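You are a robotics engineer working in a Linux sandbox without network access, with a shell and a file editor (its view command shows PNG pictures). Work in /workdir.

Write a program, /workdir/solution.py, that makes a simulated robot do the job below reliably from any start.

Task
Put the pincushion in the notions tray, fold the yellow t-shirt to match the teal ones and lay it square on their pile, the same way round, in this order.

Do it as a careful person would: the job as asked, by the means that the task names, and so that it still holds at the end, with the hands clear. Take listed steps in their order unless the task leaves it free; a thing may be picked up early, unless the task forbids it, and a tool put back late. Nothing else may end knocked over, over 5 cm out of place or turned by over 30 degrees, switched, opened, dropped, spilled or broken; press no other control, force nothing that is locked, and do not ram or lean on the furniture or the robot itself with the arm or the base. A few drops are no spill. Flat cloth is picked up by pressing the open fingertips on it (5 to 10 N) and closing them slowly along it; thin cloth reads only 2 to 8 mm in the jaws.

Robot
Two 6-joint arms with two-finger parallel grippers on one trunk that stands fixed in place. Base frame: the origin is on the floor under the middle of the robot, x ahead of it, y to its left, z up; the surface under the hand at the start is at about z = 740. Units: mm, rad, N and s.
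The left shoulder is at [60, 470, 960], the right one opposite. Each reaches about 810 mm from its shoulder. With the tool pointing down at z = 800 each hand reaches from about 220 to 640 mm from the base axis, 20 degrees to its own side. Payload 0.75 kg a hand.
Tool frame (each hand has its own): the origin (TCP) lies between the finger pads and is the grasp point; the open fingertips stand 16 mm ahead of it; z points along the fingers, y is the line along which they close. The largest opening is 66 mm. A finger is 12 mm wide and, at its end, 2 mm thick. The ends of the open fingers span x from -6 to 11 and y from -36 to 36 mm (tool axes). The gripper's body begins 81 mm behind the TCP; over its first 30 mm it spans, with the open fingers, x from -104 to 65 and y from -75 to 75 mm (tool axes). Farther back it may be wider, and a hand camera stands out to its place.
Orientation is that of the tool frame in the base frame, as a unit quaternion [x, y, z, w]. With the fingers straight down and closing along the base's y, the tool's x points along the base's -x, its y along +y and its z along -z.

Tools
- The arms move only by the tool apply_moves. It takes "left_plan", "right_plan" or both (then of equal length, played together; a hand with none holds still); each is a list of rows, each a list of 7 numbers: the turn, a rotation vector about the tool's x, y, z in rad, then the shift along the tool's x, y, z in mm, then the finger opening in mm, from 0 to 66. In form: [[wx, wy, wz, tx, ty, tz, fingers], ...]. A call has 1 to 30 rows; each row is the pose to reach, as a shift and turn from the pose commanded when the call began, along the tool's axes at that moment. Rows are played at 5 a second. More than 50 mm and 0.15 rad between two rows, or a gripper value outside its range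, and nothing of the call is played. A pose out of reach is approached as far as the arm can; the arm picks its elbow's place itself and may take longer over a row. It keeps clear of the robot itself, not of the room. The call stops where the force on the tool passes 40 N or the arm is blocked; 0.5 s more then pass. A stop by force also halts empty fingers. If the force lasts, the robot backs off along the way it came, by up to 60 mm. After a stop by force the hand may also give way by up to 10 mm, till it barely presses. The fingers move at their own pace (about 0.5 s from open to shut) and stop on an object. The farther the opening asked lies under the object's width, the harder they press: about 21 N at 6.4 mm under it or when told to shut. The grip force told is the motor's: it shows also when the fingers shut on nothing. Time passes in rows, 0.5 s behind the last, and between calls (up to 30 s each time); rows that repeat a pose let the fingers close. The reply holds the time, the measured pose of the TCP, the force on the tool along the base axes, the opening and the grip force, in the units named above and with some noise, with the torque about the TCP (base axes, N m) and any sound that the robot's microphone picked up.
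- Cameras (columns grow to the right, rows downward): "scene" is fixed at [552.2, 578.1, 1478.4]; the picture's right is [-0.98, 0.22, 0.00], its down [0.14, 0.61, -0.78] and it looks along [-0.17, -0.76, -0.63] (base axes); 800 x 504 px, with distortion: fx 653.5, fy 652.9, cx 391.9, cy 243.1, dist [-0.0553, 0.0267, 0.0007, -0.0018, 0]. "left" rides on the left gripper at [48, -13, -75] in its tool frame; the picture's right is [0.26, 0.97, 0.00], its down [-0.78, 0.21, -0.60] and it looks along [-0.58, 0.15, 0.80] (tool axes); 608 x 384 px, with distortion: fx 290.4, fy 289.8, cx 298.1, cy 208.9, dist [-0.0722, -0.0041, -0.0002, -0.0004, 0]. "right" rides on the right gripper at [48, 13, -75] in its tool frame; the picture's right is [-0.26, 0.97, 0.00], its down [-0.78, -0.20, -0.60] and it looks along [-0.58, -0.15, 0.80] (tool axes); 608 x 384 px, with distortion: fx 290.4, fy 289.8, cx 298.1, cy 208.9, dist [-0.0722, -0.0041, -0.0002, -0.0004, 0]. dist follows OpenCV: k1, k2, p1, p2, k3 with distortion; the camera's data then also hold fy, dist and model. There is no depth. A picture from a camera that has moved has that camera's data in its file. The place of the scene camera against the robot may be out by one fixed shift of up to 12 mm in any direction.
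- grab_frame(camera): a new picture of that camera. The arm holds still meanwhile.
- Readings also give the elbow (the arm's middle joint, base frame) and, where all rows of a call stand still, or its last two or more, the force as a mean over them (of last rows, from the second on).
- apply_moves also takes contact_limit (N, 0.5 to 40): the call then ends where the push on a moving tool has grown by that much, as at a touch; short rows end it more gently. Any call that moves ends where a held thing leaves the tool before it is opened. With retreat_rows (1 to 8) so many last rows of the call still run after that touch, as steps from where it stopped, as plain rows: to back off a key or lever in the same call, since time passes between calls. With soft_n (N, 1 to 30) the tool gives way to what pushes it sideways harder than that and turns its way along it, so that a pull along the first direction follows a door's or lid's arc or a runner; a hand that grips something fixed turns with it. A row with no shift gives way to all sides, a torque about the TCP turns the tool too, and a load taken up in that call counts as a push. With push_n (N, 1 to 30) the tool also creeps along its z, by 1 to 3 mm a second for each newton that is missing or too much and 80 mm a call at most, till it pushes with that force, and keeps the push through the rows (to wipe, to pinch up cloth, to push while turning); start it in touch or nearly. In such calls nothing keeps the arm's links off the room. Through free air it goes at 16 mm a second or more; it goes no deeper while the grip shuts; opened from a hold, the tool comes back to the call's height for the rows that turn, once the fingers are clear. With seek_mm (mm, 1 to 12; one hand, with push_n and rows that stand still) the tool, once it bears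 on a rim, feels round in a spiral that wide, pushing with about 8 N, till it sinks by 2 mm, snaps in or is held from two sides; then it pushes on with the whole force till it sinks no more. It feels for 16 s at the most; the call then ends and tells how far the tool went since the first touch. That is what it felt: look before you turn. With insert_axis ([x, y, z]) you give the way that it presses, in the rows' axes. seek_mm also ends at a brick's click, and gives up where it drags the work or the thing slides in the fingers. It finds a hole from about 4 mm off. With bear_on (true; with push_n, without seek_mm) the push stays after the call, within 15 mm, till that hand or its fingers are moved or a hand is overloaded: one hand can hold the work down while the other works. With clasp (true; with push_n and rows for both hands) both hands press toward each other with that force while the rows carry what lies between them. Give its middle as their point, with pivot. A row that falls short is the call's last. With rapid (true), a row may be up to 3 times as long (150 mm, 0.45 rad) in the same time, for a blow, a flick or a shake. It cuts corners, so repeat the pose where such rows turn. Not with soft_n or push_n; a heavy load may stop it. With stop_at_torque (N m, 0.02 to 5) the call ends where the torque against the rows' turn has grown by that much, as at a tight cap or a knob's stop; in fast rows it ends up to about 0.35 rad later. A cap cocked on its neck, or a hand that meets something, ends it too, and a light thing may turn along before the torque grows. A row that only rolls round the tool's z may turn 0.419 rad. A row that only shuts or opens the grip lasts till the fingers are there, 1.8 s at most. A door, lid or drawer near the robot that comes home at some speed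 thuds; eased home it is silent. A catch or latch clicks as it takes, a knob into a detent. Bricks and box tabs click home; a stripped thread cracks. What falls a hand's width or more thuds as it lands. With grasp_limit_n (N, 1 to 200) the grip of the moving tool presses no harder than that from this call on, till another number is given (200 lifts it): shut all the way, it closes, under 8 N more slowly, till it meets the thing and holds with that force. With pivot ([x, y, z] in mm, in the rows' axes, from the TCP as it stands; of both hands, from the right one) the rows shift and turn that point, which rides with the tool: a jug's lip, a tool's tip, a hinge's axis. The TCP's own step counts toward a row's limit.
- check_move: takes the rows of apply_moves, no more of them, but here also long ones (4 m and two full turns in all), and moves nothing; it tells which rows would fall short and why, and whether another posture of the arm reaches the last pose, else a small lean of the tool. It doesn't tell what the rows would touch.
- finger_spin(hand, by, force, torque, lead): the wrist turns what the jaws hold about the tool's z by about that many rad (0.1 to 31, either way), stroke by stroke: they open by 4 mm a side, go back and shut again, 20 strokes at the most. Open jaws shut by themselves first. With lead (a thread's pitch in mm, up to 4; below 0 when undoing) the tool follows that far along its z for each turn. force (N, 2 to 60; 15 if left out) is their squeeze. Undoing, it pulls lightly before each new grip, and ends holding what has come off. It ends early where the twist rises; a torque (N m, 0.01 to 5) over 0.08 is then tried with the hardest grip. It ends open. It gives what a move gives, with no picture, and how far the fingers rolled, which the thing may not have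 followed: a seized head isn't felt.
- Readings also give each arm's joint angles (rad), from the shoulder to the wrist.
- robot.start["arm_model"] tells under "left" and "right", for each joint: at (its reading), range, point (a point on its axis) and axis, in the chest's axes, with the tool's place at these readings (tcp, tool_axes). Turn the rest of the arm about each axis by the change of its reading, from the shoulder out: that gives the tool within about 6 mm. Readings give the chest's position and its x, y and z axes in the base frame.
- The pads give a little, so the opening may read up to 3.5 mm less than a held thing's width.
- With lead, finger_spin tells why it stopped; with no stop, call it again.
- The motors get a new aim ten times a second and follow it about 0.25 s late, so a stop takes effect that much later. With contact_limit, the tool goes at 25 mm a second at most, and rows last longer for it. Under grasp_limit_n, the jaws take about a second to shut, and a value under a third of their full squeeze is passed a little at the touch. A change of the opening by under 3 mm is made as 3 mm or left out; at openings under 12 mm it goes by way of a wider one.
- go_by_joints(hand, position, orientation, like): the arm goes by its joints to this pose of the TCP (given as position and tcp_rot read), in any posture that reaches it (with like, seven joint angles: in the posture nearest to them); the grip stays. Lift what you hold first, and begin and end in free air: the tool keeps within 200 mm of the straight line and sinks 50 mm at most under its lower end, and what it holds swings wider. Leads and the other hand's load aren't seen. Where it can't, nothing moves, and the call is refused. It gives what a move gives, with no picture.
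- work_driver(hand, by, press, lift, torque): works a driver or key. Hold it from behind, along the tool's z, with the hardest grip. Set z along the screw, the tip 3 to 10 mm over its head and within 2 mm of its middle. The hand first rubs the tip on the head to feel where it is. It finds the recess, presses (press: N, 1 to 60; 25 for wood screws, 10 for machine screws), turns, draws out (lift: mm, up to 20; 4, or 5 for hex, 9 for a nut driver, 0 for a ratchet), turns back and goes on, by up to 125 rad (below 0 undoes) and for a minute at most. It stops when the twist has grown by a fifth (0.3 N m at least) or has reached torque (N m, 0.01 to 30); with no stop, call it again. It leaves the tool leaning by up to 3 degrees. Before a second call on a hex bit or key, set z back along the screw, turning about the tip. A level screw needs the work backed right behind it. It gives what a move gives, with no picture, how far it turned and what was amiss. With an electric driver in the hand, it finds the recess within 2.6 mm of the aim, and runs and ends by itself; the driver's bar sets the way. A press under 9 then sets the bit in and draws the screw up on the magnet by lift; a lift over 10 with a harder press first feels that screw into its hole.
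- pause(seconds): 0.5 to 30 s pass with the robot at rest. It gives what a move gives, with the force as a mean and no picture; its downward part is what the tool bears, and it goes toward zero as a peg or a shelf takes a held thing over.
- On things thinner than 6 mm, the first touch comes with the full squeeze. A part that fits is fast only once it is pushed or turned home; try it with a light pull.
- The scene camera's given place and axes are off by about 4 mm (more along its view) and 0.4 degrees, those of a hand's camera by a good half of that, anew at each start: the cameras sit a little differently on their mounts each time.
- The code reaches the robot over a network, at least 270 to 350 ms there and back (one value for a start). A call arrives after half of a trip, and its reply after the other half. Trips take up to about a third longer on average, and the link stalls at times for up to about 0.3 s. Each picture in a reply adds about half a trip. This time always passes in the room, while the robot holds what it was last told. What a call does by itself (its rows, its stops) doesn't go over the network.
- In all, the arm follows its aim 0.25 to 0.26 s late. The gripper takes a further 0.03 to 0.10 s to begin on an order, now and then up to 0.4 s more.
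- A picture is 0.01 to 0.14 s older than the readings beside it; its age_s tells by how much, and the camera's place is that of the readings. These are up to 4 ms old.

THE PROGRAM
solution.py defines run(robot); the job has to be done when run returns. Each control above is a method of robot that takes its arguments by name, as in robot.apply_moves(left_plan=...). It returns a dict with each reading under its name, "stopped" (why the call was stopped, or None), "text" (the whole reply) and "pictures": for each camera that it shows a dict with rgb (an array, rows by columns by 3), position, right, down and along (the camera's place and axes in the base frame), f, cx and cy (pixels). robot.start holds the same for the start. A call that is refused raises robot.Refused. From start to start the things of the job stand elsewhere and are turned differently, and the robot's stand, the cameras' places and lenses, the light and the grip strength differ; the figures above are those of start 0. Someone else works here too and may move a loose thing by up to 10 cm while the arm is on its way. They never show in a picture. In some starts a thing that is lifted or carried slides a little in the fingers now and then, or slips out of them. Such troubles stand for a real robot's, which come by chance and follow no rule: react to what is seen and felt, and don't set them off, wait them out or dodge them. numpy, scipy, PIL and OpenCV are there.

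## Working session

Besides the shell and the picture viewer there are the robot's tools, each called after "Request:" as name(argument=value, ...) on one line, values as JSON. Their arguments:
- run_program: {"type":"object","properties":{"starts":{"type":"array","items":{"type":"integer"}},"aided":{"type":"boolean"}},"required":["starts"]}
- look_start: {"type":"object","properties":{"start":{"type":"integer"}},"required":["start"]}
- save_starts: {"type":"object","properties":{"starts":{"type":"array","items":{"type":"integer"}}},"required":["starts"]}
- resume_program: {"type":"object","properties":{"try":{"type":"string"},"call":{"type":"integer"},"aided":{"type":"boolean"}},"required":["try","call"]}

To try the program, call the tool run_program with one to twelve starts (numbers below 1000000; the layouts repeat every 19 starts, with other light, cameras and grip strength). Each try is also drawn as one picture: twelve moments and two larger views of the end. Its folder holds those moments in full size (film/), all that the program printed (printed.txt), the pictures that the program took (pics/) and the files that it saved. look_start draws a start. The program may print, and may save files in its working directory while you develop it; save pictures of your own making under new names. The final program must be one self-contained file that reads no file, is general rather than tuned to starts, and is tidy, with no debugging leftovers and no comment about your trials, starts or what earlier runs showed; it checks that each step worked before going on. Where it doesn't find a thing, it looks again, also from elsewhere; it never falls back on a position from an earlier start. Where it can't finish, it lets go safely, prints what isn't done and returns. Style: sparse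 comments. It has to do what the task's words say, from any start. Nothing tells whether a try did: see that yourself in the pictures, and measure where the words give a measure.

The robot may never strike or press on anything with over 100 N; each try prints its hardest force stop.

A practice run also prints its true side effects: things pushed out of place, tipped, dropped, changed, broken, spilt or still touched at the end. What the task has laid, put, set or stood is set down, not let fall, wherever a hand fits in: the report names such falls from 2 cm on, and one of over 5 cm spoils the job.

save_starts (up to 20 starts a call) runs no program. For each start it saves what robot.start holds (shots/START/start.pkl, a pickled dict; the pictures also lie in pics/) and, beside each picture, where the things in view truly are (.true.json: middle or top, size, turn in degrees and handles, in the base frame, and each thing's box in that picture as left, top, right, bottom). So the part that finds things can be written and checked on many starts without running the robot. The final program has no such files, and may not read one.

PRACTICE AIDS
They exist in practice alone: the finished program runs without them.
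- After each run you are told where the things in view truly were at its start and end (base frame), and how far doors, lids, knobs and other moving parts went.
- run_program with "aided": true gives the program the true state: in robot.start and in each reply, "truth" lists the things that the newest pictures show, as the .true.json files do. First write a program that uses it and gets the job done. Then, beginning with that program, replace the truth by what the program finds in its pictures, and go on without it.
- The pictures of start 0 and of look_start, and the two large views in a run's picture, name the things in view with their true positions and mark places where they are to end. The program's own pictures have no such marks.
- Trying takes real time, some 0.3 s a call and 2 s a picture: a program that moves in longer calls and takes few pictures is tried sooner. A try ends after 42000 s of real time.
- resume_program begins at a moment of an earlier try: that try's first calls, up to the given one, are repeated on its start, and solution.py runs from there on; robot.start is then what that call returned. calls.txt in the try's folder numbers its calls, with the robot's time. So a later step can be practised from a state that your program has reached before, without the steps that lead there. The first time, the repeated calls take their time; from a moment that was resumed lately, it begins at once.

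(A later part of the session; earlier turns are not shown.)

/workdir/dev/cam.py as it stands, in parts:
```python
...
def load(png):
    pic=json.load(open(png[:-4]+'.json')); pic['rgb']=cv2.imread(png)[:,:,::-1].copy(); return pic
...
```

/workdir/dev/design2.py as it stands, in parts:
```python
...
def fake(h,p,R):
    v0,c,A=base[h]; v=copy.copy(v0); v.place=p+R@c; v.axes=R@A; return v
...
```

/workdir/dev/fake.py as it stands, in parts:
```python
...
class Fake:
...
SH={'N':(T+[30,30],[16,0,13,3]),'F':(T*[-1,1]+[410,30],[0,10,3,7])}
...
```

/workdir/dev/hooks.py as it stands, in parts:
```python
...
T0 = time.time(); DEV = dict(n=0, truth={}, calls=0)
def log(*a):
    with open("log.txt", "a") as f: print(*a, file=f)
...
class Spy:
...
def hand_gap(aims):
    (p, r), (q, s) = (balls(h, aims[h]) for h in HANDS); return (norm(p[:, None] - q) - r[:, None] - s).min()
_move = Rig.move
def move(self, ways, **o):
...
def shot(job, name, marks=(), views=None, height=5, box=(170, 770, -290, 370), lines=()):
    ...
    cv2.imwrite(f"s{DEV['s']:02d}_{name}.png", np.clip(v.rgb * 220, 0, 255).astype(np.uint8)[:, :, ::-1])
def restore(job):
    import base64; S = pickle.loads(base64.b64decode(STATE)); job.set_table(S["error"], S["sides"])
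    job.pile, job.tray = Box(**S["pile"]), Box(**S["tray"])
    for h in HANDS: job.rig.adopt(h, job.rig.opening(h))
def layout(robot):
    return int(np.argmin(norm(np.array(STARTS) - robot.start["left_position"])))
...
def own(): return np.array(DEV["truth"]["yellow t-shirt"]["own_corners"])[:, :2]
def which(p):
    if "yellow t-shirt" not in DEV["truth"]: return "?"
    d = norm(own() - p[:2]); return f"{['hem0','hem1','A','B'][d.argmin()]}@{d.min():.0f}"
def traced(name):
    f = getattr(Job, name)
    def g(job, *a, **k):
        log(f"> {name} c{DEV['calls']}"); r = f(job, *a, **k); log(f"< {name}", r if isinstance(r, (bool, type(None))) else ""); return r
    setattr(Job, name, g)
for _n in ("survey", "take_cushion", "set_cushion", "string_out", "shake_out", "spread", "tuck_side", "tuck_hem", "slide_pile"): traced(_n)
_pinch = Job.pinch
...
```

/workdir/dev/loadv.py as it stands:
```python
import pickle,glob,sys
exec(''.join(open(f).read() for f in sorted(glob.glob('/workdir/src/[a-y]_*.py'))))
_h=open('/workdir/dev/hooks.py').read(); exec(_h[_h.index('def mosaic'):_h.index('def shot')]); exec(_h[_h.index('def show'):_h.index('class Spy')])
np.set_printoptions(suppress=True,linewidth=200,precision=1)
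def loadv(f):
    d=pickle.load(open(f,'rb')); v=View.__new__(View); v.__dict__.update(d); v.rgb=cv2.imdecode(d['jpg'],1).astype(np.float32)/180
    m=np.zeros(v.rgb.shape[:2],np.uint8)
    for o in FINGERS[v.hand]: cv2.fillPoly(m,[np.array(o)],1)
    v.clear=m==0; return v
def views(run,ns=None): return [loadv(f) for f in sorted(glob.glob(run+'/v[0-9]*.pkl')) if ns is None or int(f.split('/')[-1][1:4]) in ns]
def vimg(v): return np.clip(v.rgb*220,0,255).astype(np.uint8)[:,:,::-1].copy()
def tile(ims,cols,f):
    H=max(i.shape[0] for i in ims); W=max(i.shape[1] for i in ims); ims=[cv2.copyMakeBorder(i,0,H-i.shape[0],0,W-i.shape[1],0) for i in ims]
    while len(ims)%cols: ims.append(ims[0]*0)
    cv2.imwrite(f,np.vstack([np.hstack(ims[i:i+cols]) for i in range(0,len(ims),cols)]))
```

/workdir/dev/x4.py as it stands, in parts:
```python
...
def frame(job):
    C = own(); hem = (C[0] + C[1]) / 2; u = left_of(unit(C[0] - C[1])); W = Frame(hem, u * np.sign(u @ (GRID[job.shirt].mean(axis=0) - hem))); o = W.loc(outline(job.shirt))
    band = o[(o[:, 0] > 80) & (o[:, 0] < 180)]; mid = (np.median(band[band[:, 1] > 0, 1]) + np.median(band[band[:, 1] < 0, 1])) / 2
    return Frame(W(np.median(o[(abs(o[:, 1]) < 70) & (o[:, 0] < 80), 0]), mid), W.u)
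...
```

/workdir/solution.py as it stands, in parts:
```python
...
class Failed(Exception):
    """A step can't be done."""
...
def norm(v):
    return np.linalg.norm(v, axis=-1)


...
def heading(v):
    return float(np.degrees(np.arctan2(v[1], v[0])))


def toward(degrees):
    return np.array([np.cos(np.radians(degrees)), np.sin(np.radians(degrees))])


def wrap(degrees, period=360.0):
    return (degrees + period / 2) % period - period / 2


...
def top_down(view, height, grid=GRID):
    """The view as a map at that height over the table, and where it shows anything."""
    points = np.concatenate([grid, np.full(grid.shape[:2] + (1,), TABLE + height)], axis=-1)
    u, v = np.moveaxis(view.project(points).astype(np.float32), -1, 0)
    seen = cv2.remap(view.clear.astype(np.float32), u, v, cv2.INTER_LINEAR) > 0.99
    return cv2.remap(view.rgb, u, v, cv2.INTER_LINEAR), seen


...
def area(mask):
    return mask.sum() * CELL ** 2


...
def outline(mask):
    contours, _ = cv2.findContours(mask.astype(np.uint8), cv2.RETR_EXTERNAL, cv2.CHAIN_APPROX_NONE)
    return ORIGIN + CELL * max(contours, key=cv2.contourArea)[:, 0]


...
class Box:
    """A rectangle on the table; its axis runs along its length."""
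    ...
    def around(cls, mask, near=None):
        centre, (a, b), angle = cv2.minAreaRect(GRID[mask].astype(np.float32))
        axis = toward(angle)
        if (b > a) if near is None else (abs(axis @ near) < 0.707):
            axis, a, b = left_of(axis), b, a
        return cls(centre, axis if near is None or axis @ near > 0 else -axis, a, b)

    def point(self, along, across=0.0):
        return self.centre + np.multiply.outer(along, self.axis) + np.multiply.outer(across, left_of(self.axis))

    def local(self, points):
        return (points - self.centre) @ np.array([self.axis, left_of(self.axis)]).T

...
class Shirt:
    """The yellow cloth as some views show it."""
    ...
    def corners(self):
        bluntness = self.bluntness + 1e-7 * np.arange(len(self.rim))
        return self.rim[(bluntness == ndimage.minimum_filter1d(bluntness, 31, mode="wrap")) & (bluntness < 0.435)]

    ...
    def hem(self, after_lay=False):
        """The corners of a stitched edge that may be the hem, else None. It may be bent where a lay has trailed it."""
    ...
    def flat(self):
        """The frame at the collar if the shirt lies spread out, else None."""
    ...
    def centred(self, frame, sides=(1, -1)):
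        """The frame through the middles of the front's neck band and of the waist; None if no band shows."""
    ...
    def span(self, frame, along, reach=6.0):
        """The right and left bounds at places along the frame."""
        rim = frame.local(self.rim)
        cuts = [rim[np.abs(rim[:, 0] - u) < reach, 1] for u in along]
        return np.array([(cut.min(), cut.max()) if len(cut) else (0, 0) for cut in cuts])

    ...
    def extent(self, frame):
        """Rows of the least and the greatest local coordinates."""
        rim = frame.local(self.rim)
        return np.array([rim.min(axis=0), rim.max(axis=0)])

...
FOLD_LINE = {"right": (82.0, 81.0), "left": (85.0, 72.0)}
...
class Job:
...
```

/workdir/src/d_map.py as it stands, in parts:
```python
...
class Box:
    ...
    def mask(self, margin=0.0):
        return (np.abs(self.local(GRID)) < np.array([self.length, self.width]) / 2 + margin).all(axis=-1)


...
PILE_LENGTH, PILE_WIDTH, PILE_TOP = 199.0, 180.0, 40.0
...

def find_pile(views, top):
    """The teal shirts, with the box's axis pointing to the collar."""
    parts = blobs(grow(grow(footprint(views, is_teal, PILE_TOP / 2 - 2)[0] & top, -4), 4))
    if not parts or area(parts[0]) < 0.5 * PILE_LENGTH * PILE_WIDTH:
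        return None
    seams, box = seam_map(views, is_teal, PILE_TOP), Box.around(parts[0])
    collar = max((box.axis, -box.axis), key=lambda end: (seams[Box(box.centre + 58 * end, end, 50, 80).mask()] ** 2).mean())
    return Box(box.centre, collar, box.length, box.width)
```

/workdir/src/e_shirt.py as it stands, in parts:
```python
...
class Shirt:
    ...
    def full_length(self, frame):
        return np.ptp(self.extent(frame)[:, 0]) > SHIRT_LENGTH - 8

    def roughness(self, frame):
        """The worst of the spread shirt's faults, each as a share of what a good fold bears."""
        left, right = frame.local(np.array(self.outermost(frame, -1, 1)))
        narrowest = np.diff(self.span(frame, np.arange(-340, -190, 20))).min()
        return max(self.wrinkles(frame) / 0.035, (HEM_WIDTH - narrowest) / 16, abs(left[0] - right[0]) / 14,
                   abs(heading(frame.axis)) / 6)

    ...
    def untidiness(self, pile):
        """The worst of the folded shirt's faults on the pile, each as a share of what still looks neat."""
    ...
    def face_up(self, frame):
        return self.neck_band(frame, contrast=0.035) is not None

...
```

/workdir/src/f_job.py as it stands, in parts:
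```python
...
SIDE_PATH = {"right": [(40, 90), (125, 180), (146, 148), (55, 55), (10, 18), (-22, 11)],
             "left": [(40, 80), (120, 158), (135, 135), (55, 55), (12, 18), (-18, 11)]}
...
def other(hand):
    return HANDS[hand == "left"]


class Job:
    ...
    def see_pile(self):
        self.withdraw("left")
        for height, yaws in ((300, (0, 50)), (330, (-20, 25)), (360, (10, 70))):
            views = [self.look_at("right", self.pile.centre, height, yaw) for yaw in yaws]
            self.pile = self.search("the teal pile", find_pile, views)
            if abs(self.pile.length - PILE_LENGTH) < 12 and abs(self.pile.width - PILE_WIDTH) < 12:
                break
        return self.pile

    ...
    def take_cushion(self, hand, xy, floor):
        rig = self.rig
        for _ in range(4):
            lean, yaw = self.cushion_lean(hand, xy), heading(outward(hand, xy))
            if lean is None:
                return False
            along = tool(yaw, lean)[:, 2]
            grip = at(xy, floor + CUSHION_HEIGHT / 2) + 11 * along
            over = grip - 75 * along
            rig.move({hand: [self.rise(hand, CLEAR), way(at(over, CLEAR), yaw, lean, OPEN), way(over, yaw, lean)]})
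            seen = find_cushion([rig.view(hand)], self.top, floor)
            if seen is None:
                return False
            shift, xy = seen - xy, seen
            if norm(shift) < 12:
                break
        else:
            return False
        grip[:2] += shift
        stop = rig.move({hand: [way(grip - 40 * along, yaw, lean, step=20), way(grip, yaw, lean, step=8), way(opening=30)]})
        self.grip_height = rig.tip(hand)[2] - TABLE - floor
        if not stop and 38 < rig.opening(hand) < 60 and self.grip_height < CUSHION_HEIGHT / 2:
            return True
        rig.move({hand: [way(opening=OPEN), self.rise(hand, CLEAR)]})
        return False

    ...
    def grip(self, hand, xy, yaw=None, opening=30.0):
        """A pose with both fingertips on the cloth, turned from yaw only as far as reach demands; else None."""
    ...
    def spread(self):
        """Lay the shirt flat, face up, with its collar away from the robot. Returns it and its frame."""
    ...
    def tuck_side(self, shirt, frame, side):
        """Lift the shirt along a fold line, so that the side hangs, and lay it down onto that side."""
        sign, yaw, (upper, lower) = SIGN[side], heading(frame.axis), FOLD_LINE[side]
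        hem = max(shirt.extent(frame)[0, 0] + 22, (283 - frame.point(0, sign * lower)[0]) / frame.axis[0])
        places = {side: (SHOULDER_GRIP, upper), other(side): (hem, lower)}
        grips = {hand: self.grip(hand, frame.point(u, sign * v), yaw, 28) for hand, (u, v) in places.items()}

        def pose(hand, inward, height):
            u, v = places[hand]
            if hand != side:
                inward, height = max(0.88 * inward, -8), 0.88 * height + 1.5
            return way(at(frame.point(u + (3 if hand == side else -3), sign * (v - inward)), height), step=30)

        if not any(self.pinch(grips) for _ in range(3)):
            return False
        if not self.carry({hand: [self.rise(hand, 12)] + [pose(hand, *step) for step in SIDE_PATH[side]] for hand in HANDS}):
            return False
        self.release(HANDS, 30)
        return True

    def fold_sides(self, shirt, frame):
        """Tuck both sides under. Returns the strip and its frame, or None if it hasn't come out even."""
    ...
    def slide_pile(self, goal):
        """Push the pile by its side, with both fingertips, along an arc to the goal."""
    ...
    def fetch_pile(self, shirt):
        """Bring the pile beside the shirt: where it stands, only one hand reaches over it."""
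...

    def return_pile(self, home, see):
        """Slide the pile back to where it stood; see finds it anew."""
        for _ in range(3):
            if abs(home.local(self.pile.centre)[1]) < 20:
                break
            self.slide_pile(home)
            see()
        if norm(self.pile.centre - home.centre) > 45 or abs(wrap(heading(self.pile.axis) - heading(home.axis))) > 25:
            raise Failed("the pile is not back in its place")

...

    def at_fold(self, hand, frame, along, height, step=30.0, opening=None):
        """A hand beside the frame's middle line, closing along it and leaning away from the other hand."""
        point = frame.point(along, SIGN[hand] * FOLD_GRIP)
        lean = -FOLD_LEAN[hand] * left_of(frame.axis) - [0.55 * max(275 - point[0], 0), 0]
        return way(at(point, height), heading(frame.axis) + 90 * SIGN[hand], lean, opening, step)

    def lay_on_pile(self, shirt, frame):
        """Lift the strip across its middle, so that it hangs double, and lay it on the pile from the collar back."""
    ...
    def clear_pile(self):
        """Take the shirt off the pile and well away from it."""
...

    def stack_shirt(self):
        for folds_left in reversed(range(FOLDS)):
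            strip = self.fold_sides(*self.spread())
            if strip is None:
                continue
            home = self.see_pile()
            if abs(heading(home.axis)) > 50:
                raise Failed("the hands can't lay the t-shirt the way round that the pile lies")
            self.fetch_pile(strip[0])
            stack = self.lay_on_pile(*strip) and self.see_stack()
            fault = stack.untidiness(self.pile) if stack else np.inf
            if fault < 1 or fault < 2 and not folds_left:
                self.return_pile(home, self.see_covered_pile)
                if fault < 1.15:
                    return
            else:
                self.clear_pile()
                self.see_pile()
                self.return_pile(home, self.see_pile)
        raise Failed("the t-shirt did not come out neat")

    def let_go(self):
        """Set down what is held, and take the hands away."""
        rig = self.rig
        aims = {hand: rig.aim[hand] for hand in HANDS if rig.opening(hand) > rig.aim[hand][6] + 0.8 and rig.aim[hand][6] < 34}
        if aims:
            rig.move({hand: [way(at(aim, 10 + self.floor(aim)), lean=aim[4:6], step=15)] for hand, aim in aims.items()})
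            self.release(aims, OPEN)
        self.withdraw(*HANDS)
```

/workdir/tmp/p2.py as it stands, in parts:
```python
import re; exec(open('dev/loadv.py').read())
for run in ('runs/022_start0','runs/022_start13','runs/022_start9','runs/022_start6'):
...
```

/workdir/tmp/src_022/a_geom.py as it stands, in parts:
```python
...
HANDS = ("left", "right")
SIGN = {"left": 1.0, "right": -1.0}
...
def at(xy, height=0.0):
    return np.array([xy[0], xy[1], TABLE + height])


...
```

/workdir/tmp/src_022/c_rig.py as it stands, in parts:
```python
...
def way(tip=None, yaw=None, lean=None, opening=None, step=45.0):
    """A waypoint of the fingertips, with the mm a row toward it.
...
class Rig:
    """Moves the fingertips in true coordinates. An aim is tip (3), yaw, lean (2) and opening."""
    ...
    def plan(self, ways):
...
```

View /workdir/tmp/a.png

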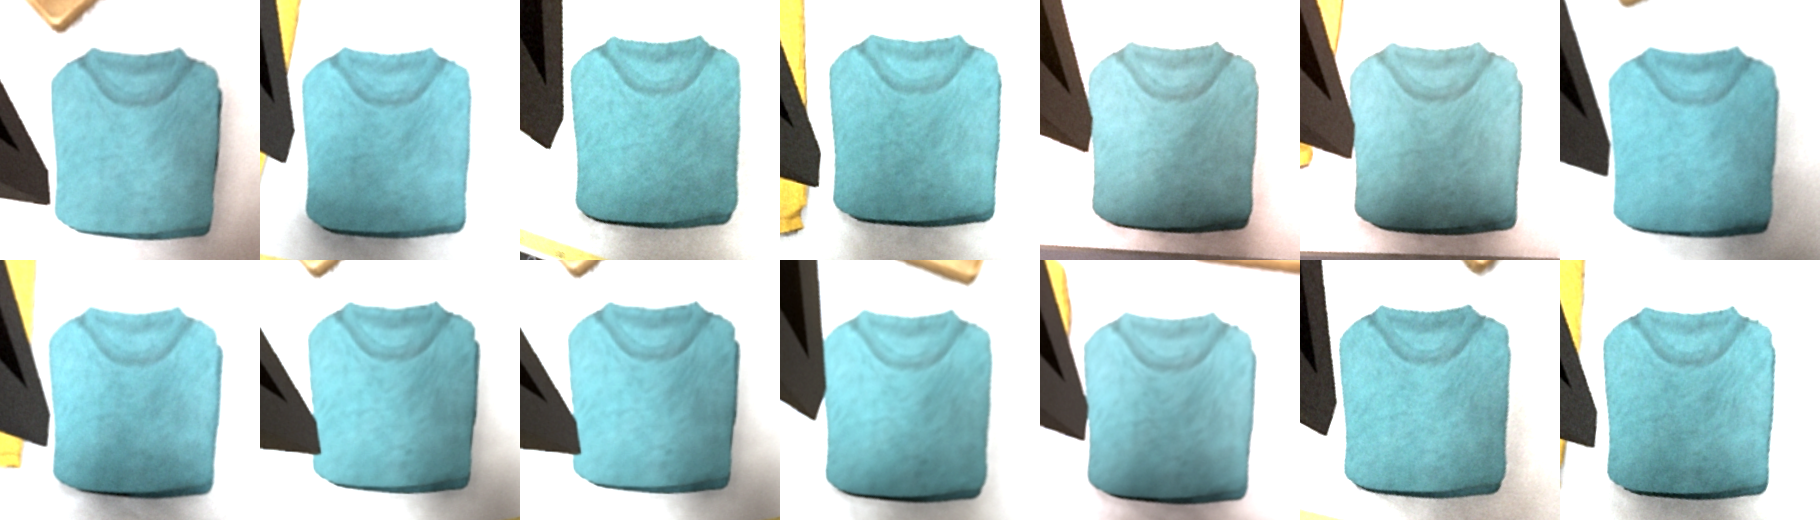

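```bash
cd /workdir; python3 - <<'E'
import json,glob,cv2,numpy as np
ims=[]
for f in sorted(glob.glob('/workdir/shots/*/pics/*scene*.true.json')):
    d=json.load(open(f)); im=cv2.imread(f.replace('.true.json','.png')); T=(d if isinstance(d,list) else d.get('things',d))
    for name in ('notions tray','pincushion'):
        b=([t['box'] for t in T if t['name']==name and 'box' in t] or [[0,0,0,0]])[0]; w=80 if name[0]=='n' else 40
        ims.append(cv2.resize(cv2.getRectSubPix(im,(w,60),((b[0]+b[2])/2,(b[1]+b[3])/2)),(w*3//2,90)))
while len(ims)%20: ims+= [ims[0]*0,ims[1]*0]
cv2.imwrite('/workdir/tmp/a.png',np.vstack([np.hstack(ims[i:i+20]) for i in range(0,len(ims),20)]))
E
```

```text
(no output)
```

View /workdir/tmp/a.png

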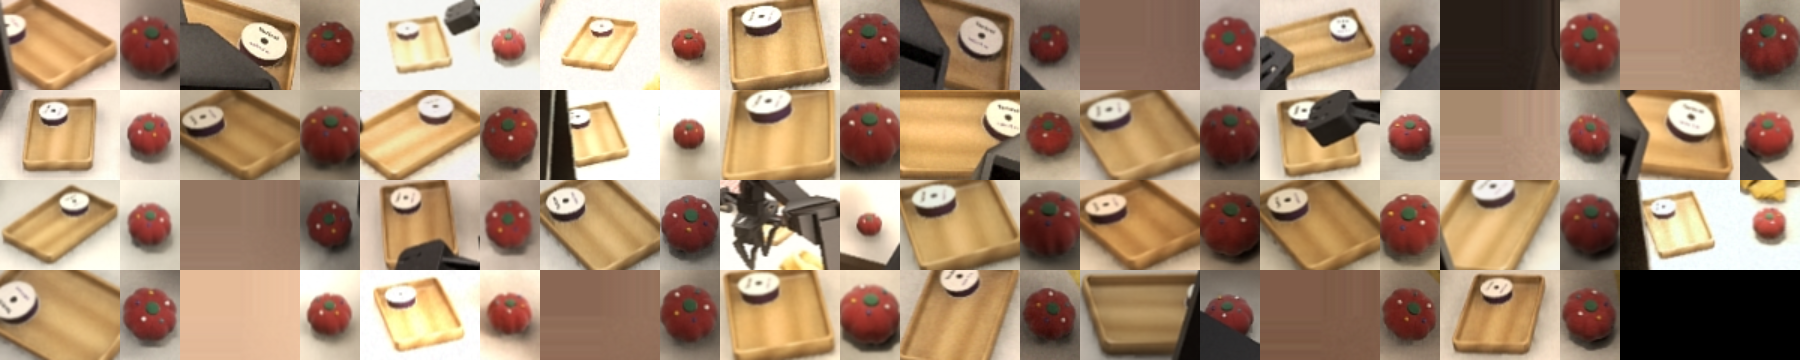

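```bash
cd /workdir; cp dev/hooks.py tmp/hooks_022.py; python3 - <<'E'
p='dev/hooks.py'; s=open(p).read()
s=s[:s.index("def restore(job)")]+s[s.index("def layout(robot)"):]
s=s[:s.index("for _n in (")]+'''for _n in ("survey", "take_cushion", "set_cushion", "string_out", "shake_out", "spread", "tuck_side", "fold_sides", "slide_pile", "lay_on_pile", "clear_pile", "let_go", "search"): traced(_n)
_pinch = Job.pinch
def pinch(job, grips, *a, **k):
    log("PINCH", {h: None if g is None else (g[:2].round().tolist(), which(g)) for h, g in grips.items()}); r = _pinch(job, grips, *a, **k); log("  held", r); return r
Job.pinch = pinch
_see = Job.see_shirt
def see_shirt(job, *a, **k):
    s = _see(job, *a, **k); H = s.hem(True); F = s.flat()
    shot(job, "see", marks=list(s.corners()), views=s.views, lines=[H] if H else [])
    C = F and s.centred(F)
    log("  area", area(s.mask), "hem", H and (which(H[0]), which(H[1])), "flat", F and (F.centre, round(heading(F.axis), 1), np.ptp(s.extent(F)[:, 0]).round(), s.face_up(F), C and s.full_length(C) and round(s.roughness(C), 2)))
    return s
Job.see_shirt = see_shirt
_next = Job.next_lay
def next_lay(*a):
    r = _next(*a); log("NEXT", r[0], r[1] is not None and [which(p) for p in r[1]]); return r
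Job.next_lay = staticmethod(next_lay)
_tucked = Shirt.tucked
def tucked(s, frame, sides):
    r = _tucked(s, frame, sides); log("NOTE", "side1" if len(sides) == 1 else "strip", r, frame.centre, round(heading(frame.axis), 1), s.span(frame, np.arange(-340, -40, 40)).round().astype(int).T.tolist(), s.extent(frame)[:, 0]); return r
Shirt.tucked = tucked
def teal():
    T = DEV["truth"]; return [(T[k]["centre"][:2], T[k]["yaw"] + 90) for k in ("teal_top", "teal_low") if k in T]
def est(job): return job.pile.centre.round().tolist(), round(heading(job.pile.axis), 1), round(job.pile.length), round(job.pile.width)
_seep = Job.see_pile
def see_pile(job):
    r = _seep(job); log("PILE", est(job), teal()); return r
Job.see_pile = see_pile
def stack_shot(job, S, name):
    t = DEV["truth"].get("teal_top"); P = Box(t["centre"][:2], toward(t["yaw"] + 90), 199, 180) if t else job.pile; Y = DEV["truth"].get("yellow t-shirt")
    g = P.point(*np.meshgrid(np.arange(150, -150, -1.), np.arange(150, -150, -1.), indexing="ij")); im = np.clip(top_down(S.views[1], 55, g)[0] * 225, 0, 255).astype(np.uint8)[:, :, ::-1].copy()
    px = lambda p: np.int32(150 - P.local(p)[..., ::-1])
    cv2.polylines(im, [px(S.rim)], True, (0, 0, 255), 1); cv2.rectangle(im, (60, 50), (240, 250), (200, 0, 0), 1)
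    for c in (Y["corners"] + [Y["neck"]] if Y else []): cv2.circle(im, tuple(map(int, px(np.array(c[:2])))), 2, (0, 0, 0), -1)
    DEV["s"] = DEV.get("s", 0) + 1; cv2.imwrite(f"k{DEV['s']:02d}_{name}.png", im); b = S.extent(job.pile)
    log("STACK", name, f"v{DEV['n']} c{DEV['calls']}", "untidy", round(S.untidiness(job.pile), 2), "ext", b.round().ravel(), "gaps", round(1 - area(S.mask) / np.ptp(b, axis=0).prod(), 2), "est", P.local(job.pile.centre).round(), round(wrap(heading(job.pile.axis) - heading(P.axis))),
        *(["corners", P.local(np.array(Y["corners"])[:, :2]).round().astype(int).tolist(), "neck", P.local(np.array(Y["neck"][:2])).round(), "top", Y["top_z"], "own", P.local(own()).round().astype(int).tolist(), teal()] if Y else []))
_stack = Job.see_stack
def see_stack(job):
    S = _stack(job)
    if S: stack_shot(job, S, "stack")
    return S
Job.see_stack = see_stack
_run = run
def run(robot):
    try: vary(layout(robot)); _run(Spy(robot))
    except Exception:
        log(traceback.format_exc()); print(traceback.format_exc()[-300:])
    print("wall", round(time.time() - T0), "t", DEV.get("t"))
def vary(L): pass
'''
s=s.replace('''log(f"> {name} c{DEV['calls']}"); r = f(job, *a, **k); log(f"< {name}", r if isinstance(r, (bool, type(None))) else ""); return r''','''if name == "search":
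            c = DEV["calls"]; r = f(job, *a, **k)
            if DEV["calls"] > c: log("SEARCHED", a[0])
            return r
        log(f"> {name} c{DEV['calls']}"); r = f(job, *a, **k); log(f"< {name}", r if isinstance(r, (bool, type(None))) else ""); return r''')
open(p,'w').write(s)
E
cat > dev/build.sh <<'E'
#!/bin/sh
cd /workdir; if [ "$1" = clean ]; then cat src/[a-z]_*.py > solution.py; else cat src/[a-z]_*.py dev/hooks.py "$@" > solution.py; fi; python3 -c "import ast;ast.parse(open('solution.py').read())"; wc -l solution.py
E
cat > dev/z1.py <<'E'
FOLDS = 2
def vary(L):
    v = dict(zip((3, 4, 5, 7, 8, 10, 12, 14, 15, 16, 17, 18), "AB" * 6)).get(L, "A"); log("VAR", v)
    if v == "B": FOLD_LINE.update(right=(62.0, 94.0), left=(81.0, 80.0))
E
dev/build.sh dev/z1.py; cat > tmp/ff.py <<'E'
import sys,os; sys.argv=['x']; exec(open('/workdir/dev/fake.py').read().split("if __name__")[0])
for n in (0,12):
    os.chdir('/workdir'); r=Fake(n,SH['N']); os.system('rm -rf tmp/fake; mkdir -p tmp/fake'); g={}; exec(compile(open('solution.py').read(),'/workdir/solution.py','exec'),g); g['LAYS']=5; g['Shirt'].roughness=lambda s,f:0.5; g['Shirt'].tucked=lambda s,f,k:True
    os.chdir('tmp/fake'); print('start',n); g['run'](r); os.system("grep -v '^  c' log.txt | cut -c1-150 | tail -42")
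    break
E
time python3 tmp/ff.py
```

```text
1473 solution.py
> set_cushion c51
< set_cushion None
> spread c57
SHOT 1 see c60 v24 {'own_corners': [[np.float64(272.0), np.float64(-112.0), 741], [np.float64(272.0), np.float64(172.0), 741], [np.float64(582.0), np.
  area 115264.0 hem None flat (array([655.2,  30. ]), 0.1, np.float64(388.0), True, 0.5)
NEXT hem ['hem1@4', 'hem0@4']
PINCH {'left': ([282.0, 160.0], 'hem1@16'), 'right': ([284.0, -102.0], 'hem0@16')}
  held True
> shake_out c62
< shake_out 
SHOT 2 see c68 v26 {'own_corners': [[np.float64(272.0), np.float64(-112.0), 741], [np.float64(272.0), np.float64(172.0), 741], [np.float64(582.0), np.
  area 115268.0 hem None flat (array([655.3,  29.9]), -0.1, np.float64(388.0), True, 0.5)
< spread 
> fold_sides c68
> tuck_side c68
PINCH {'right': ([600.0, -38.0], 'A@148'), 'left': ([296.0, -58.0], 'hem0@59')}
  GAP 17
  GAP 20
  held True
  GAP 23
< tuck_side True
SHOT 3 see c75 v28 {'own_corners': [[np.float64(272.0), np.float64(-112.0), 741], [np.float64(272.0), np.float64(172.0), 741], [np.float64(582.0), np.
  area 115260.0 hem None flat (array([655.2,  30.4]), -0.0, np.float64(386.0), True, 0.5)
> tuck_side c75
PINCH {'left': ([599.0, 115.0], 'B@131'), 'right': ([294.0, 104.0], 'hem1@72')}
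  held True
< tuck_side True
SHOT 4 see c82 v30 {'own_corners': [[np.float64(272.0), np.float64(-112.0), 741], [np.float64(272.0), np.float64(172.0), 741], [np.float64(582.0), np.
  area 115252.0 hem None flat (array([655.1,  30.2]), -0.1, np.float64(386.0), True, 0.5)
< fold_sides 
PILE ([398.0, -465.0], -7.0, 208, 189) [([393.0, -470.0], -7.0), ([385.0, -476.0], -10.0)]
> slide_pile c87
< slide_pile None
PILE ([400.0, -480.0], -7.0, 210, 189) [([393.0, -470.0], -7.0), ([385.0, -476.0], -10.0)]
> slide_pile c97
< slide_pile None
PILE ([400.0, -480.0], -7.0, 210, 189) [([393.0, -470.0], -7.0), ([385.0, -476.0], -10.0)]
> slide_pile c107
< slide_pile None
PILE ([400.0, -480.0], -6.9, 211, 189) [([393.0, -470.0], -7.0), ([385.0, -476.0], -10.0)]
> let_go c117
< let_go None
start 0
Not done: the yellow t-shirt is not folded neatly on the pile in its place (the pile could not be brought within reach).
wall 12 t 235.7000000000002
real	0m12.963s
user	0m12.523s
sys	0m1.330s
```

```bash
cd /workdir; python3 - <<'E'
p='src/f_job.py'; s=open(p).read()
old=s[s.index("    def return_pile(self"):s.index("    def at_fold(self")]
new='''    def return_pile(self, home, covered):
        """Slide the pile back to where it stood. Under the shirt, it is told by the shirt's outline."""
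        for _ in range(3):
            if abs(home.local(self.pile.centre)[1]) < 20:
                break
            self.slide_pile(home)
            stack = covered and self.see_stack()
            self.pile = Box.around(stack.mask, near=self.pile.axis) if stack else self.see_pile()
        if norm(self.pile.centre - home.centre) > 45 or abs(wrap(heading(self.pile.axis) - heading(home.axis))) > 25:
            raise Failed("the pile is not back in its place")

'''
s=s.replace(old,new)
old=s[s.index("    def stack_shirt(self"):s.index("    def let_go(self")]
new='''    def stack_shirt(self):
        """Fold the shirt onto the pile; if it doesn't come out neat, take it off and fold it anew."""
        for folds_left in reversed(range(FOLDS)):
            strip = self.fold_sides(*self.spread())
            if strip is None:
                continue
            home, covered = self.see_pile(), False
            if abs(heading(home.axis)) > 50:
                raise Failed("the hands can't lay the t-shirt the way round that the pile lies")
            try:
                self.fetch_pile(strip[0])
                stack = self.lay_on_pile(*strip) and self.see_stack()
                covered = bool(stack)
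                if stack and stack.untidiness(self.pile) < 1:
                    return
                if folds_left or not stack:
                    self.clear_pile()
                    covered = False
                    self.see_pile()
            finally:
                self.let_go()
                self.return_pile(home, covered)
        raise Failed("the t-shirt did not come out neat")

'''
s=s.replace(old,new); open(p,'w').write(s)
E
dev/build.sh dev/z1.py; cat > tmp/ff.py <<'E'
import sys,os; A=sys.argv[1:]; sys.argv=['x']; exec(open('/workdir/dev/fake.py').read().split("if __name__")[0])
for n in map(int,A[1:]):
    os.chdir('/workdir'); r=Fake(n,SH['N']); os.system('rm -rf tmp/fake; mkdir -p tmp/fake'); g={}; exec(compile(open('solution.py').read(),'/workdir/solution.py','exec'),g); g['LAYS']=5; g['Shirt'].roughness=lambda s,f:0.5; g['Shirt'].tucked=lambda s,f,k:True
    J=g['Job']; f=J.slide_pile
    def sp(job,goal):
        f(job,goal); r.T['teal_top']['centre'][:2]=job.pile.centre; r.T['teal_top']['yaw']=g['heading'](job.pile.axis)-90
    J.slide_pile=sp
    os.chdir('tmp/fake'); print('start',n); g['run'](r); os.system(f"grep -v '^  c\|SHOT' log.txt | cut -c1-150 | tail -{A[0]}")
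E
time python3 tmp/ff.py 60 0 2>&1 | tail -64
```

```text
1471 solution.py
  os.chdir('tmp/fake'); print('start',n); g['run'](r); os.system(f"grep -v '^  c\|SHOT' log.txt | cut -c1-150 | tail -{A[0]}")
  GAP 17
  GAP 20
  held True
  GAP 23
< tuck_side True
  area 115260.0 hem None flat (array([655.2,  30.4]), -0.0, np.float64(386.0), True, 0.5)
> tuck_side c75
PINCH {'left': ([599.0, 115.0], 'B@131'), 'right': ([294.0, 104.0], 'hem1@72')}
  held True
< tuck_side True
  area 115252.0 hem None flat (array([655.1,  30.2]), -0.1, np.float64(386.0), True, 0.5)
< fold_sides 
PILE ([398.0, -465.0], -7.0, 208, 189) [([393.0, -470.0], -7.0), ([385.0, -476.0], -10.0)]
> slide_pile c87
< slide_pile None
PILE ([378.0, -278.0], 10.1, 209, 190) [([np.float64(373.8328081822938), np.float64(-282.0)], 10.0), ([385.0, -476.0], -10.0)]
> lay_on_pile c97
PINCH {'left': ([462.0, 84.0], 'B@201'), 'right': ([462.0, -24.0], 'A@201')}
  held True
< lay_on_pile True
STACK stack v37 c112 untidy inf ext [-69.  68. 252. 243.] gaps 0.4 est [5. 4.] 0 corners [[-319, 343], [-319, 343], [-319, 343], [-319, 343]] neck [-3
> clear_pile c112
  area 115264.0 hem None flat (array([655.2,  30. ]), 0.1, np.float64(388.0), True, 0.5)
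> string_out c115
PINCH {'left': ([576.0, 232.0], 'B@14')}
  held True
< string_out None
  area 115260.0 hem None flat (array([655. ,  30.2]), 0.1, np.float64(386.0), True, 0.5)
> string_out c124
PINCH {'left': ([576.0, 232.0], 'B@14')}
  held True
< string_out None
  area 115260.0 hem None flat (array([655. ,  30.2]), 0.1, np.float64(386.0), True, 0.5)
> string_out c133
PINCH {'left': ([576.0, 232.0], 'B@14')}
  held True
< string_out None
  area 115260.0 hem None flat (array([655. ,  30.2]), 0.1, np.float64(386.0), True, 0.5)
> string_out c142
PINCH {'left': ([576.0, 232.0], 'B@14')}
  held True
< string_out None
  area 115260.0 hem None flat (array([655. ,  30.2]), 0.1, np.float64(386.0), True, 0.5)
> string_out c151
PINCH {'left': ([576.0, 232.0], 'B@14')}
  held True
< string_out None
> let_go c157
< let_go None
> slide_pile c158
< slide_pile None
STACK stack v50 c170 untidy inf ext [ 92. 231. 110. 238.] gaps 0.09 est [0. 0.] 0 corners [[-451, 413], [-451, 413], [-451, 413], [-451, 413]] neck [-
> slide_pile c170
< slide_pile None
STACK stack v53 c181 untidy inf ext [-157.   93.   46.  151.] gaps 0.25 est [0. 0.] 0 corners [[-560, 154], [-560, 154], [-560, 154], [-560, 154]] nec
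> slide_pile c181
< slide_pile None
STACK stack v56 c192 untidy inf ext [-248.  -21.  129.  177.] gaps 0.45 est [0. 0.] 0 corners [[-504, 32], [-504, 32], [-504, 32], [-504, 32]] neck [-
> let_go c192
< let_go None
start 0
Not done: the yellow t-shirt is not folded neatly on the pile in its place (the pile is not back in its place).
wall 22 t 434.1499999999998
real	0m22.666s
user	0m21.536s
sys	0m2.521s
```

```bash
cd /workdir; python3 - <<'E'
p='src/f_job.py'; s=open(p).read()
old=s[s.index("    def return_pile(self"):s.index("    def at_fold(self")]
new='''    def return_pile(self, home):
        """Slide the pile back to where it stood. Under the folded shirt, it is told by the shirt's outline."""
        for _ in range(3):
            if abs(home.local(self.pile.centre)[1]) < 20:
                break
            self.slide_pile(home)
            stack = self.see_stack()
            if not stack or not (stack.mask & self.pile.mask()).any():
                self.see_pile()
            elif (box := Box.around(stack.mask, near=self.pile.axis)).pile_sized(45):
                self.pile = box
        if norm(self.pile.centre - home.centre) > 45 or abs(wrap(heading(self.pile.axis) - heading(home.axis))) > 25:
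            raise Failed("the pile is not back in its place")

'''
s=s.replace(old,new)
s=s.replace("            if abs(self.pile.length - PILE_LENGTH) < 12 and abs(self.pile.width - PILE_WIDTH) < 12:","            if pile_sized(self.pile, 12):")
s=s.replace("(box := Box.around(stack.mask, near=self.pile.axis)).pile_sized(45)","pile_sized(box := Box.around(stack.mask, near=self.pile.axis), 45)")
s=s.replace("home, covered = self.see_pile(), False","home = self.see_pile()").replace("                covered = bool(stack)\n","").replace("                    covered = False\n","").replace("self.return_pile(home, covered)","self.return_pile(home)")
open(p,'w').write(s)
p='src/d_map.py'; s=open(p).read()
s=s.replace("def find_pile(","""def pile_sized(box, tolerance):
    return max(abs(box.length - PILE_LENGTH), abs(box.width - PILE_WIDTH)) < tolerance


def find_pile(""")
open(p,'w').write(s)
E
dev/build.sh dev/z1.py; python3 tmp/ff.py 8 0 2>&1 | tail -10; for n in 3 5 7 10 15 16 18; do python3 tmp/ff.py 300 $n 2>&1 | grep -i "start\|Not done\|error\|GAP  *-\|GAP [0-9]$\|lay_on" | tr '\n' ' '; echo; done
```

```text
1476 solution.py
< let_go None
> slide_pile c158
< slide_pile None
STACK stack v50 c170 untidy inf ext [ 92. 231. 110. 238.] gaps 0.09 est [0. 0.] 0 corners [[-451, 413], [-451, 413], [-451, 413], [-451, 413]] neck [-
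PILE ([403.0, -460.0], -7.0, 208, 190) [([np.float64(398.29683208241795), np.float64(-464.6957735606567)], -6.91565088378033), ([385.0, -476.0], -10.0
> let_go c175
< let_go None
start 0
Not done: the yellow t-shirt is not folded neatly on the pile in its place (the t-shirt could not be taken off the pile for another fold).
wall 19 t 398.7
  os.chdir('tmp/fake'); print('start',n); g['run'](r); os.system(f"grep -v '^  c\|SHOT' log.txt | cut -c1-150 | tail -{A[0]}") start 3 Not done: the pincushion is not in the tray; the yellow t-shirt is not folded neatly on the pile in its place (the pincushion is not in the tray). 
  os.chdir('tmp/fake'); print('start',n); g['run'](r); os.system(f"grep -v '^  c\|SHOT' log.txt | cut -c1-150 | tail -{A[0]}") start 5 Not done: the pincushion is not in the tray; the yellow t-shirt is not folded neatly on the pile in its place (the pincushion is not in the tray). 
  os.chdir('tmp/fake'); print('start',n); g['run'](r); os.system(f"grep -v '^  c\|SHOT' log.txt | cut -c1-150 | tail -{A[0]}") start 7 Not done: the pincushion is not in the tray; the yellow t-shirt is not folded neatly on the pile in its place (the pincushion is not in the tray). 
  os.chdir('tmp/fake'); print('start',n); g['run'](r); os.system(f"grep -v '^  c\|SHOT' log.txt | cut -c1-150 | tail -{A[0]}")   GAP -3   GAP 2   GAP 4 > lay_on_pile c99 < lay_on_pile True start 10 Not done: the yellow t-shirt is not folded neatly on the pile in its place (the t-shirt could not be taken off the pile for another fold). 
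  os.chdir('tmp/fake'); print('start',n); g['run'](r); os.system(f"grep -v '^  c\|SHOT' log.txt | cut -c1-150 | tail -{A[0]}") start 15 Not done: the pincushion is not in the tray; the yellow t-shirt is not folded neatly on the pile in its place (the pincushion is not in the tray). 
  os.chdir('tmp/fake'); print('start',n); g['run'](r); os.system(f"grep -v '^  c\|SHOT' log.txt | cut -c1-150 | tail -{A[0]}")   GAP 1   GAP 5   GAP 8 > lay_on_pile c99 < lay_on_pile True start 16 Not done: the yellow t-shirt is not folded neatly on the pile in its place (the t-shirt could not be taken off the pile for another fold). 
  os.chdir('tmp/fake'); print('start',n); g['run'](r); os.system(f"grep -v '^  c\|SHOT' log.txt | cut -c1-150 | tail -{A[0]}")   GAP 8 > lay_on_pile c99 < lay_on_pile True start 18 Not done: the yellow t-shirt is not folded neatly on the pile in its place (the t-shirt could not be taken off the pile for another fold). 
```

```bash
cd /workdir; python3 tmp/ff.py 300 3 2>&1 | head -12; grep -A14 -m1 "< survey" tmp/fake/log.txt | cut -c1-170; python3 tmp/ff.py 1 10 >/dev/null 2>&1; grep -B3 -A2 "GAP -\|GAP [0-9]$" tmp/fake/log.txt | cut -c1-220
```

```text
/workdir/tmp/ff.py:8: SyntaxWarning: invalid escape sequence '\|'
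  os.chdir('tmp/fake'); print('start',n); g['run'](r); os.system(f"grep -v '^  c\|SHOT' log.txt | cut -c1-150 | tail -{A[0]}")
VAR A
> survey c0
< survey None
> take_cushion c37
< take_cushion False
> take_cushion c48
< take_cushion False
> take_cushion c59
< take_cushion False
> take_cushion c70
< survey None
  c31 t=51.8 w=4 | l [260, 260, 1100, -30, 0, 0, 66] err [-1.8  1.   5.2] F [0 0 0] op 66.0 
  c32 t=54.4 w=4 | r [485, -411, 970, 8, -12, -2, 66] err [ 1.8 -2.3  4. ] F [0 0 0] op 66.0 
  c34 t=57.7 w=4 | l [329, 178, 1137, -3, -18, -11, 66] err [0.5 0.5 7.6] F [0 0 0] op 66.0 | r [345, -142, 1150, -19, -19, 21, 66] err [-2.8  1.7  8.3] F [0 0 0] op 66.0
  c37 t=60.5 w=5 | l [260, 260, 1100, -30, 0, 0, 66] err [-1.8  1.   5.2] F [0 0 0] op 66.0 
> take_cushion c37
  c38 t=64.8 w=5 | r [303, 87, 820, 66, 3, 7, 66] err [-1.   2.8  6. ] F [0 0 0] op 66.0 
  c40 t=67.6 w=5 | r [308, 97, 746, 66, 3, 7, 30] err [ 1.5  8.7 12.9] F [0 0 0] op 50 
  c41 t=69.7 w=5 | r [308, 97, 875, 66, 5, 11, 66] err [ 0.8  6.8 32.9] F [0 0 0] op 66.0 
< take_cushion False
  c42 t=70.9 w=5 | l [260, 260, 1100, -30, 0, 0, 66] err [-1.8  1.   5.2] F [0 0 0] op 66.0 
  c43 t=74.6 w=5 | r [485, -410, 970, 8, -12, -2, 66] err [ 3.9 -2.   8.2] F [0 0 0] op 66.0 
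  c45 t=77.8 w=5 | l [329, 178, 1137, -3, -18, -11, 66] err [0.5 0.5 7.6] F [0 0 0] op 66.0 | r [345, -142, 1150, -19, -19, 21, 66] err [-2.8  1.7  8.3] F [0 0 0] op 66.0
  c48 t=80.7 w=6 | l [260, 260, 1100, -30, 0, 0, 66] err [-1.8  1.   5.2] F [0 0 0] op 66.0 
> take_cushion c48
> fold_sides c70
> tuck_side c70
PINCH {'right': ([557.0, -33.0], 'A@154'), 'left': ([283.0, -64.0], 'hem0@72')}
  GAP -3
  c71 t=134.2 w=9 | r [557, -33, 762, 5, 26, 2, 28] err [1.8 5.  9.6] F [0 0 0] op 28.0 | l [283, -64, 762, 0, 0, 0, 28] err [-0.8 -3.   5.5] F [0 0 0] op 28.0 
  GAP 2
  c72 t=137.8 w=9 | r [555, -35, 732, 5, 26, 2, 0] err [ 3.8  7.1 14. ] F [0 0 0] op 3 | l [282, -60, 732, 0, 0, 0, 0] err [ 1.1 -7.6 11.2] F [0 0 0] op 3 
  held True
  GAP 4
  c73 t=142.5 w=9 | l [280, -72, 751, 0, 0, 0, 0] err [ 0.8 -7.1 11.6] F [0 0 0] op 3 | r [560, -55, 751, 5, 13, 11, 0] err [ 7.7  2.  13.7] F [0 0 0] op 3 
  c74 t=144.5 w=9 | l [280, -72, 801, 0, 0, 0, 30] err [  2.  -10.2  30.7] F [0 0 0] op 30.0 | r [560, -55, 801, 5, 13, 11, 30] err [10.3  4.1 35.5] F [0 0 0] op 30.0 
```

```bash
cd /workdir; sed -i 's/self.grip_height < CUSHION_HEIGHT \/ 2:/self.grip_height < 0.7 * CUSHION_HEIGHT:/' src/f_job.py; sed -i "s/os.system(f\"grep -v '^  c\\\\|SHOT'/os.system(f\"grep -Ev '^  c|SHOT'/" tmp/ff.py; cat > tmp/g1.py <<'E'
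exec(open('dev/loadv.py').read()); exec(_h[_h.index('BALLS ='):_h.index('_move = Rig.move')])
job=Job.__new__(Job); job.pile=None; rig=job.rig=Rig.__new__(Rig); rig.error={h:np.zeros(12) for h in HANDS}; rig.shelf=np.array([480,330.])
for side,line in (('right',(82,81)),('right',(68,88)),('right',(62,94)),('left',(85,72)),('left',(81,80))):
  for tw in (0,15,30):
    out=[]
    for c,hd in (((630,30),0),((620,30),5),((620,30),-5),((630,50),0),((630,50),5),((640,50),-5)):
        frame=Box(c,toward(hd)); sign=SIGN[side]; upper,lower=line; hem=max(-353,(283-frame.point(0,sign*lower)[0])/frame.axis[0]); places={side:(-55,upper),other(side):(hem,lower)}
        grips={h:job.grip(h,frame.point(u,sign*v),hd+(0 if h==side else tw*SIGN[h]),28) for h,(u,v) in places.items()}
        rig.aim={h:g[:7] for h,g in grips.items()}
        def pose(hand,inward,height):
            u,v=places[hand]
            if hand!=side: inward,height=max(.88*inward,-8),.88*height+1.5
            return way(at(frame.point(u,sign*(v-inward)),height),step=30)
        rows=rig.plan({h:[pose(h,*s) for s in SIDE_PATH[side]] for h in HANDS}); out.append((round(hand_gap(rig.aim)),round(min(map(hand_gap,rows)))))
    print(side,line,tw,out)
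E
python3 tmp/g1.py
```

```text
right (82, 81) 0 [(22, 32), (30, 34), (24, 34), (21, 31), (18, 26), (26, 36)]
right (82, 81) 15 [(38, 48), (34, 38), (34, 44), (33, 44), (35, 45), (39, 51)]
right (82, 81) 30 [(50, 61), (38, 47), (50, 63), (52, 63), (43, 52), (59, 72)]
right (68, 88) 0 [(13, 21), (20, 23), (15, 25), (12, 21), (10, 16), (23, 31)]
right (68, 88) 15 [(27, 38), (26, 30), (24, 34), (25, 33), (25, 34), (35, 44)]
right (68, 88) 30 [(40, 50), (13, 24), (40, 51), (42, 53), (35, 43), (54, 65)]
right (62, 94) 0 [(6, 13), (12, 8), (5, 15), (3, 12), (1, 7), (14, 21)]
right (62, 94) 15 [(18, 29), (14, 10), (15, 24), (18, 26), (15, 23), (24, 34)]
right (62, 94) 30 [(32, 42), (13, 8), (29, 41), (34, 44), (25, 34), (43, 54)]
left (85, 72) 0 [(63, 50), (63, 60), (54, 26), (66, 38), (77, 64), (67, 23)]
left (85, 72) 15 [(67, 53), (76, 72), (53, 24), (66, 37), (82, 70), (62, 21)]
left (85, 72) 30 [(65, 52), (84, 88), (55, 26), (62, 36), (84, 72), (69, 24)]
left (81, 80) 0 [(54, 37), (58, 52), (53, 19), (57, 29), (74, 56), (66, 14)]
left (81, 80) 15 [(54, 37), (72, 69), (50, 17), (57, 29), (84, 62), (61, 12)]
left (81, 80) 30 [(52, 35), (78, 72), (48, 15), (59, 29), (67, 52), (68, 15)]
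```

```bash
cd /workdir; python3 - <<'E'
p='src/f_job.py'; s=open(p).read()
s=s.replace('''        grips = {hand: self.grip(hand, frame.point(u, sign * v), yaw, 28) for hand, (u, v) in places.items()}
''','''        yaws = {side: yaw, other(side): yaw - 18 * sign}
        grips = {hand: self.grip(hand, frame.point(u, sign * v), yaws[hand], 28) for hand, (u, v) in places.items()}
''')
open(p,'w').write(s)
E
dev/build.sh dev/z1.py; for n in 3 10; do python3 tmp/ff.py 300 $n 2>&1 | grep -i "start\|Not done\|error\|GAP  *-\|GAP [0-9]$\|lay_on" | tr '\n' ' '; echo; done
```

```text
1477 solution.py
> lay_on_pile c86 < lay_on_pile True start 3 Not done: the yellow t-shirt is not folded neatly on the pile in its place (the t-shirt could not be taken off the pile for another fold). 
> lay_on_pile c99 < lay_on_pile True start 10 Not done: the yellow t-shirt is not folded neatly on the pile in its place (the t-shirt could not be taken off the pile for another fold). 
```

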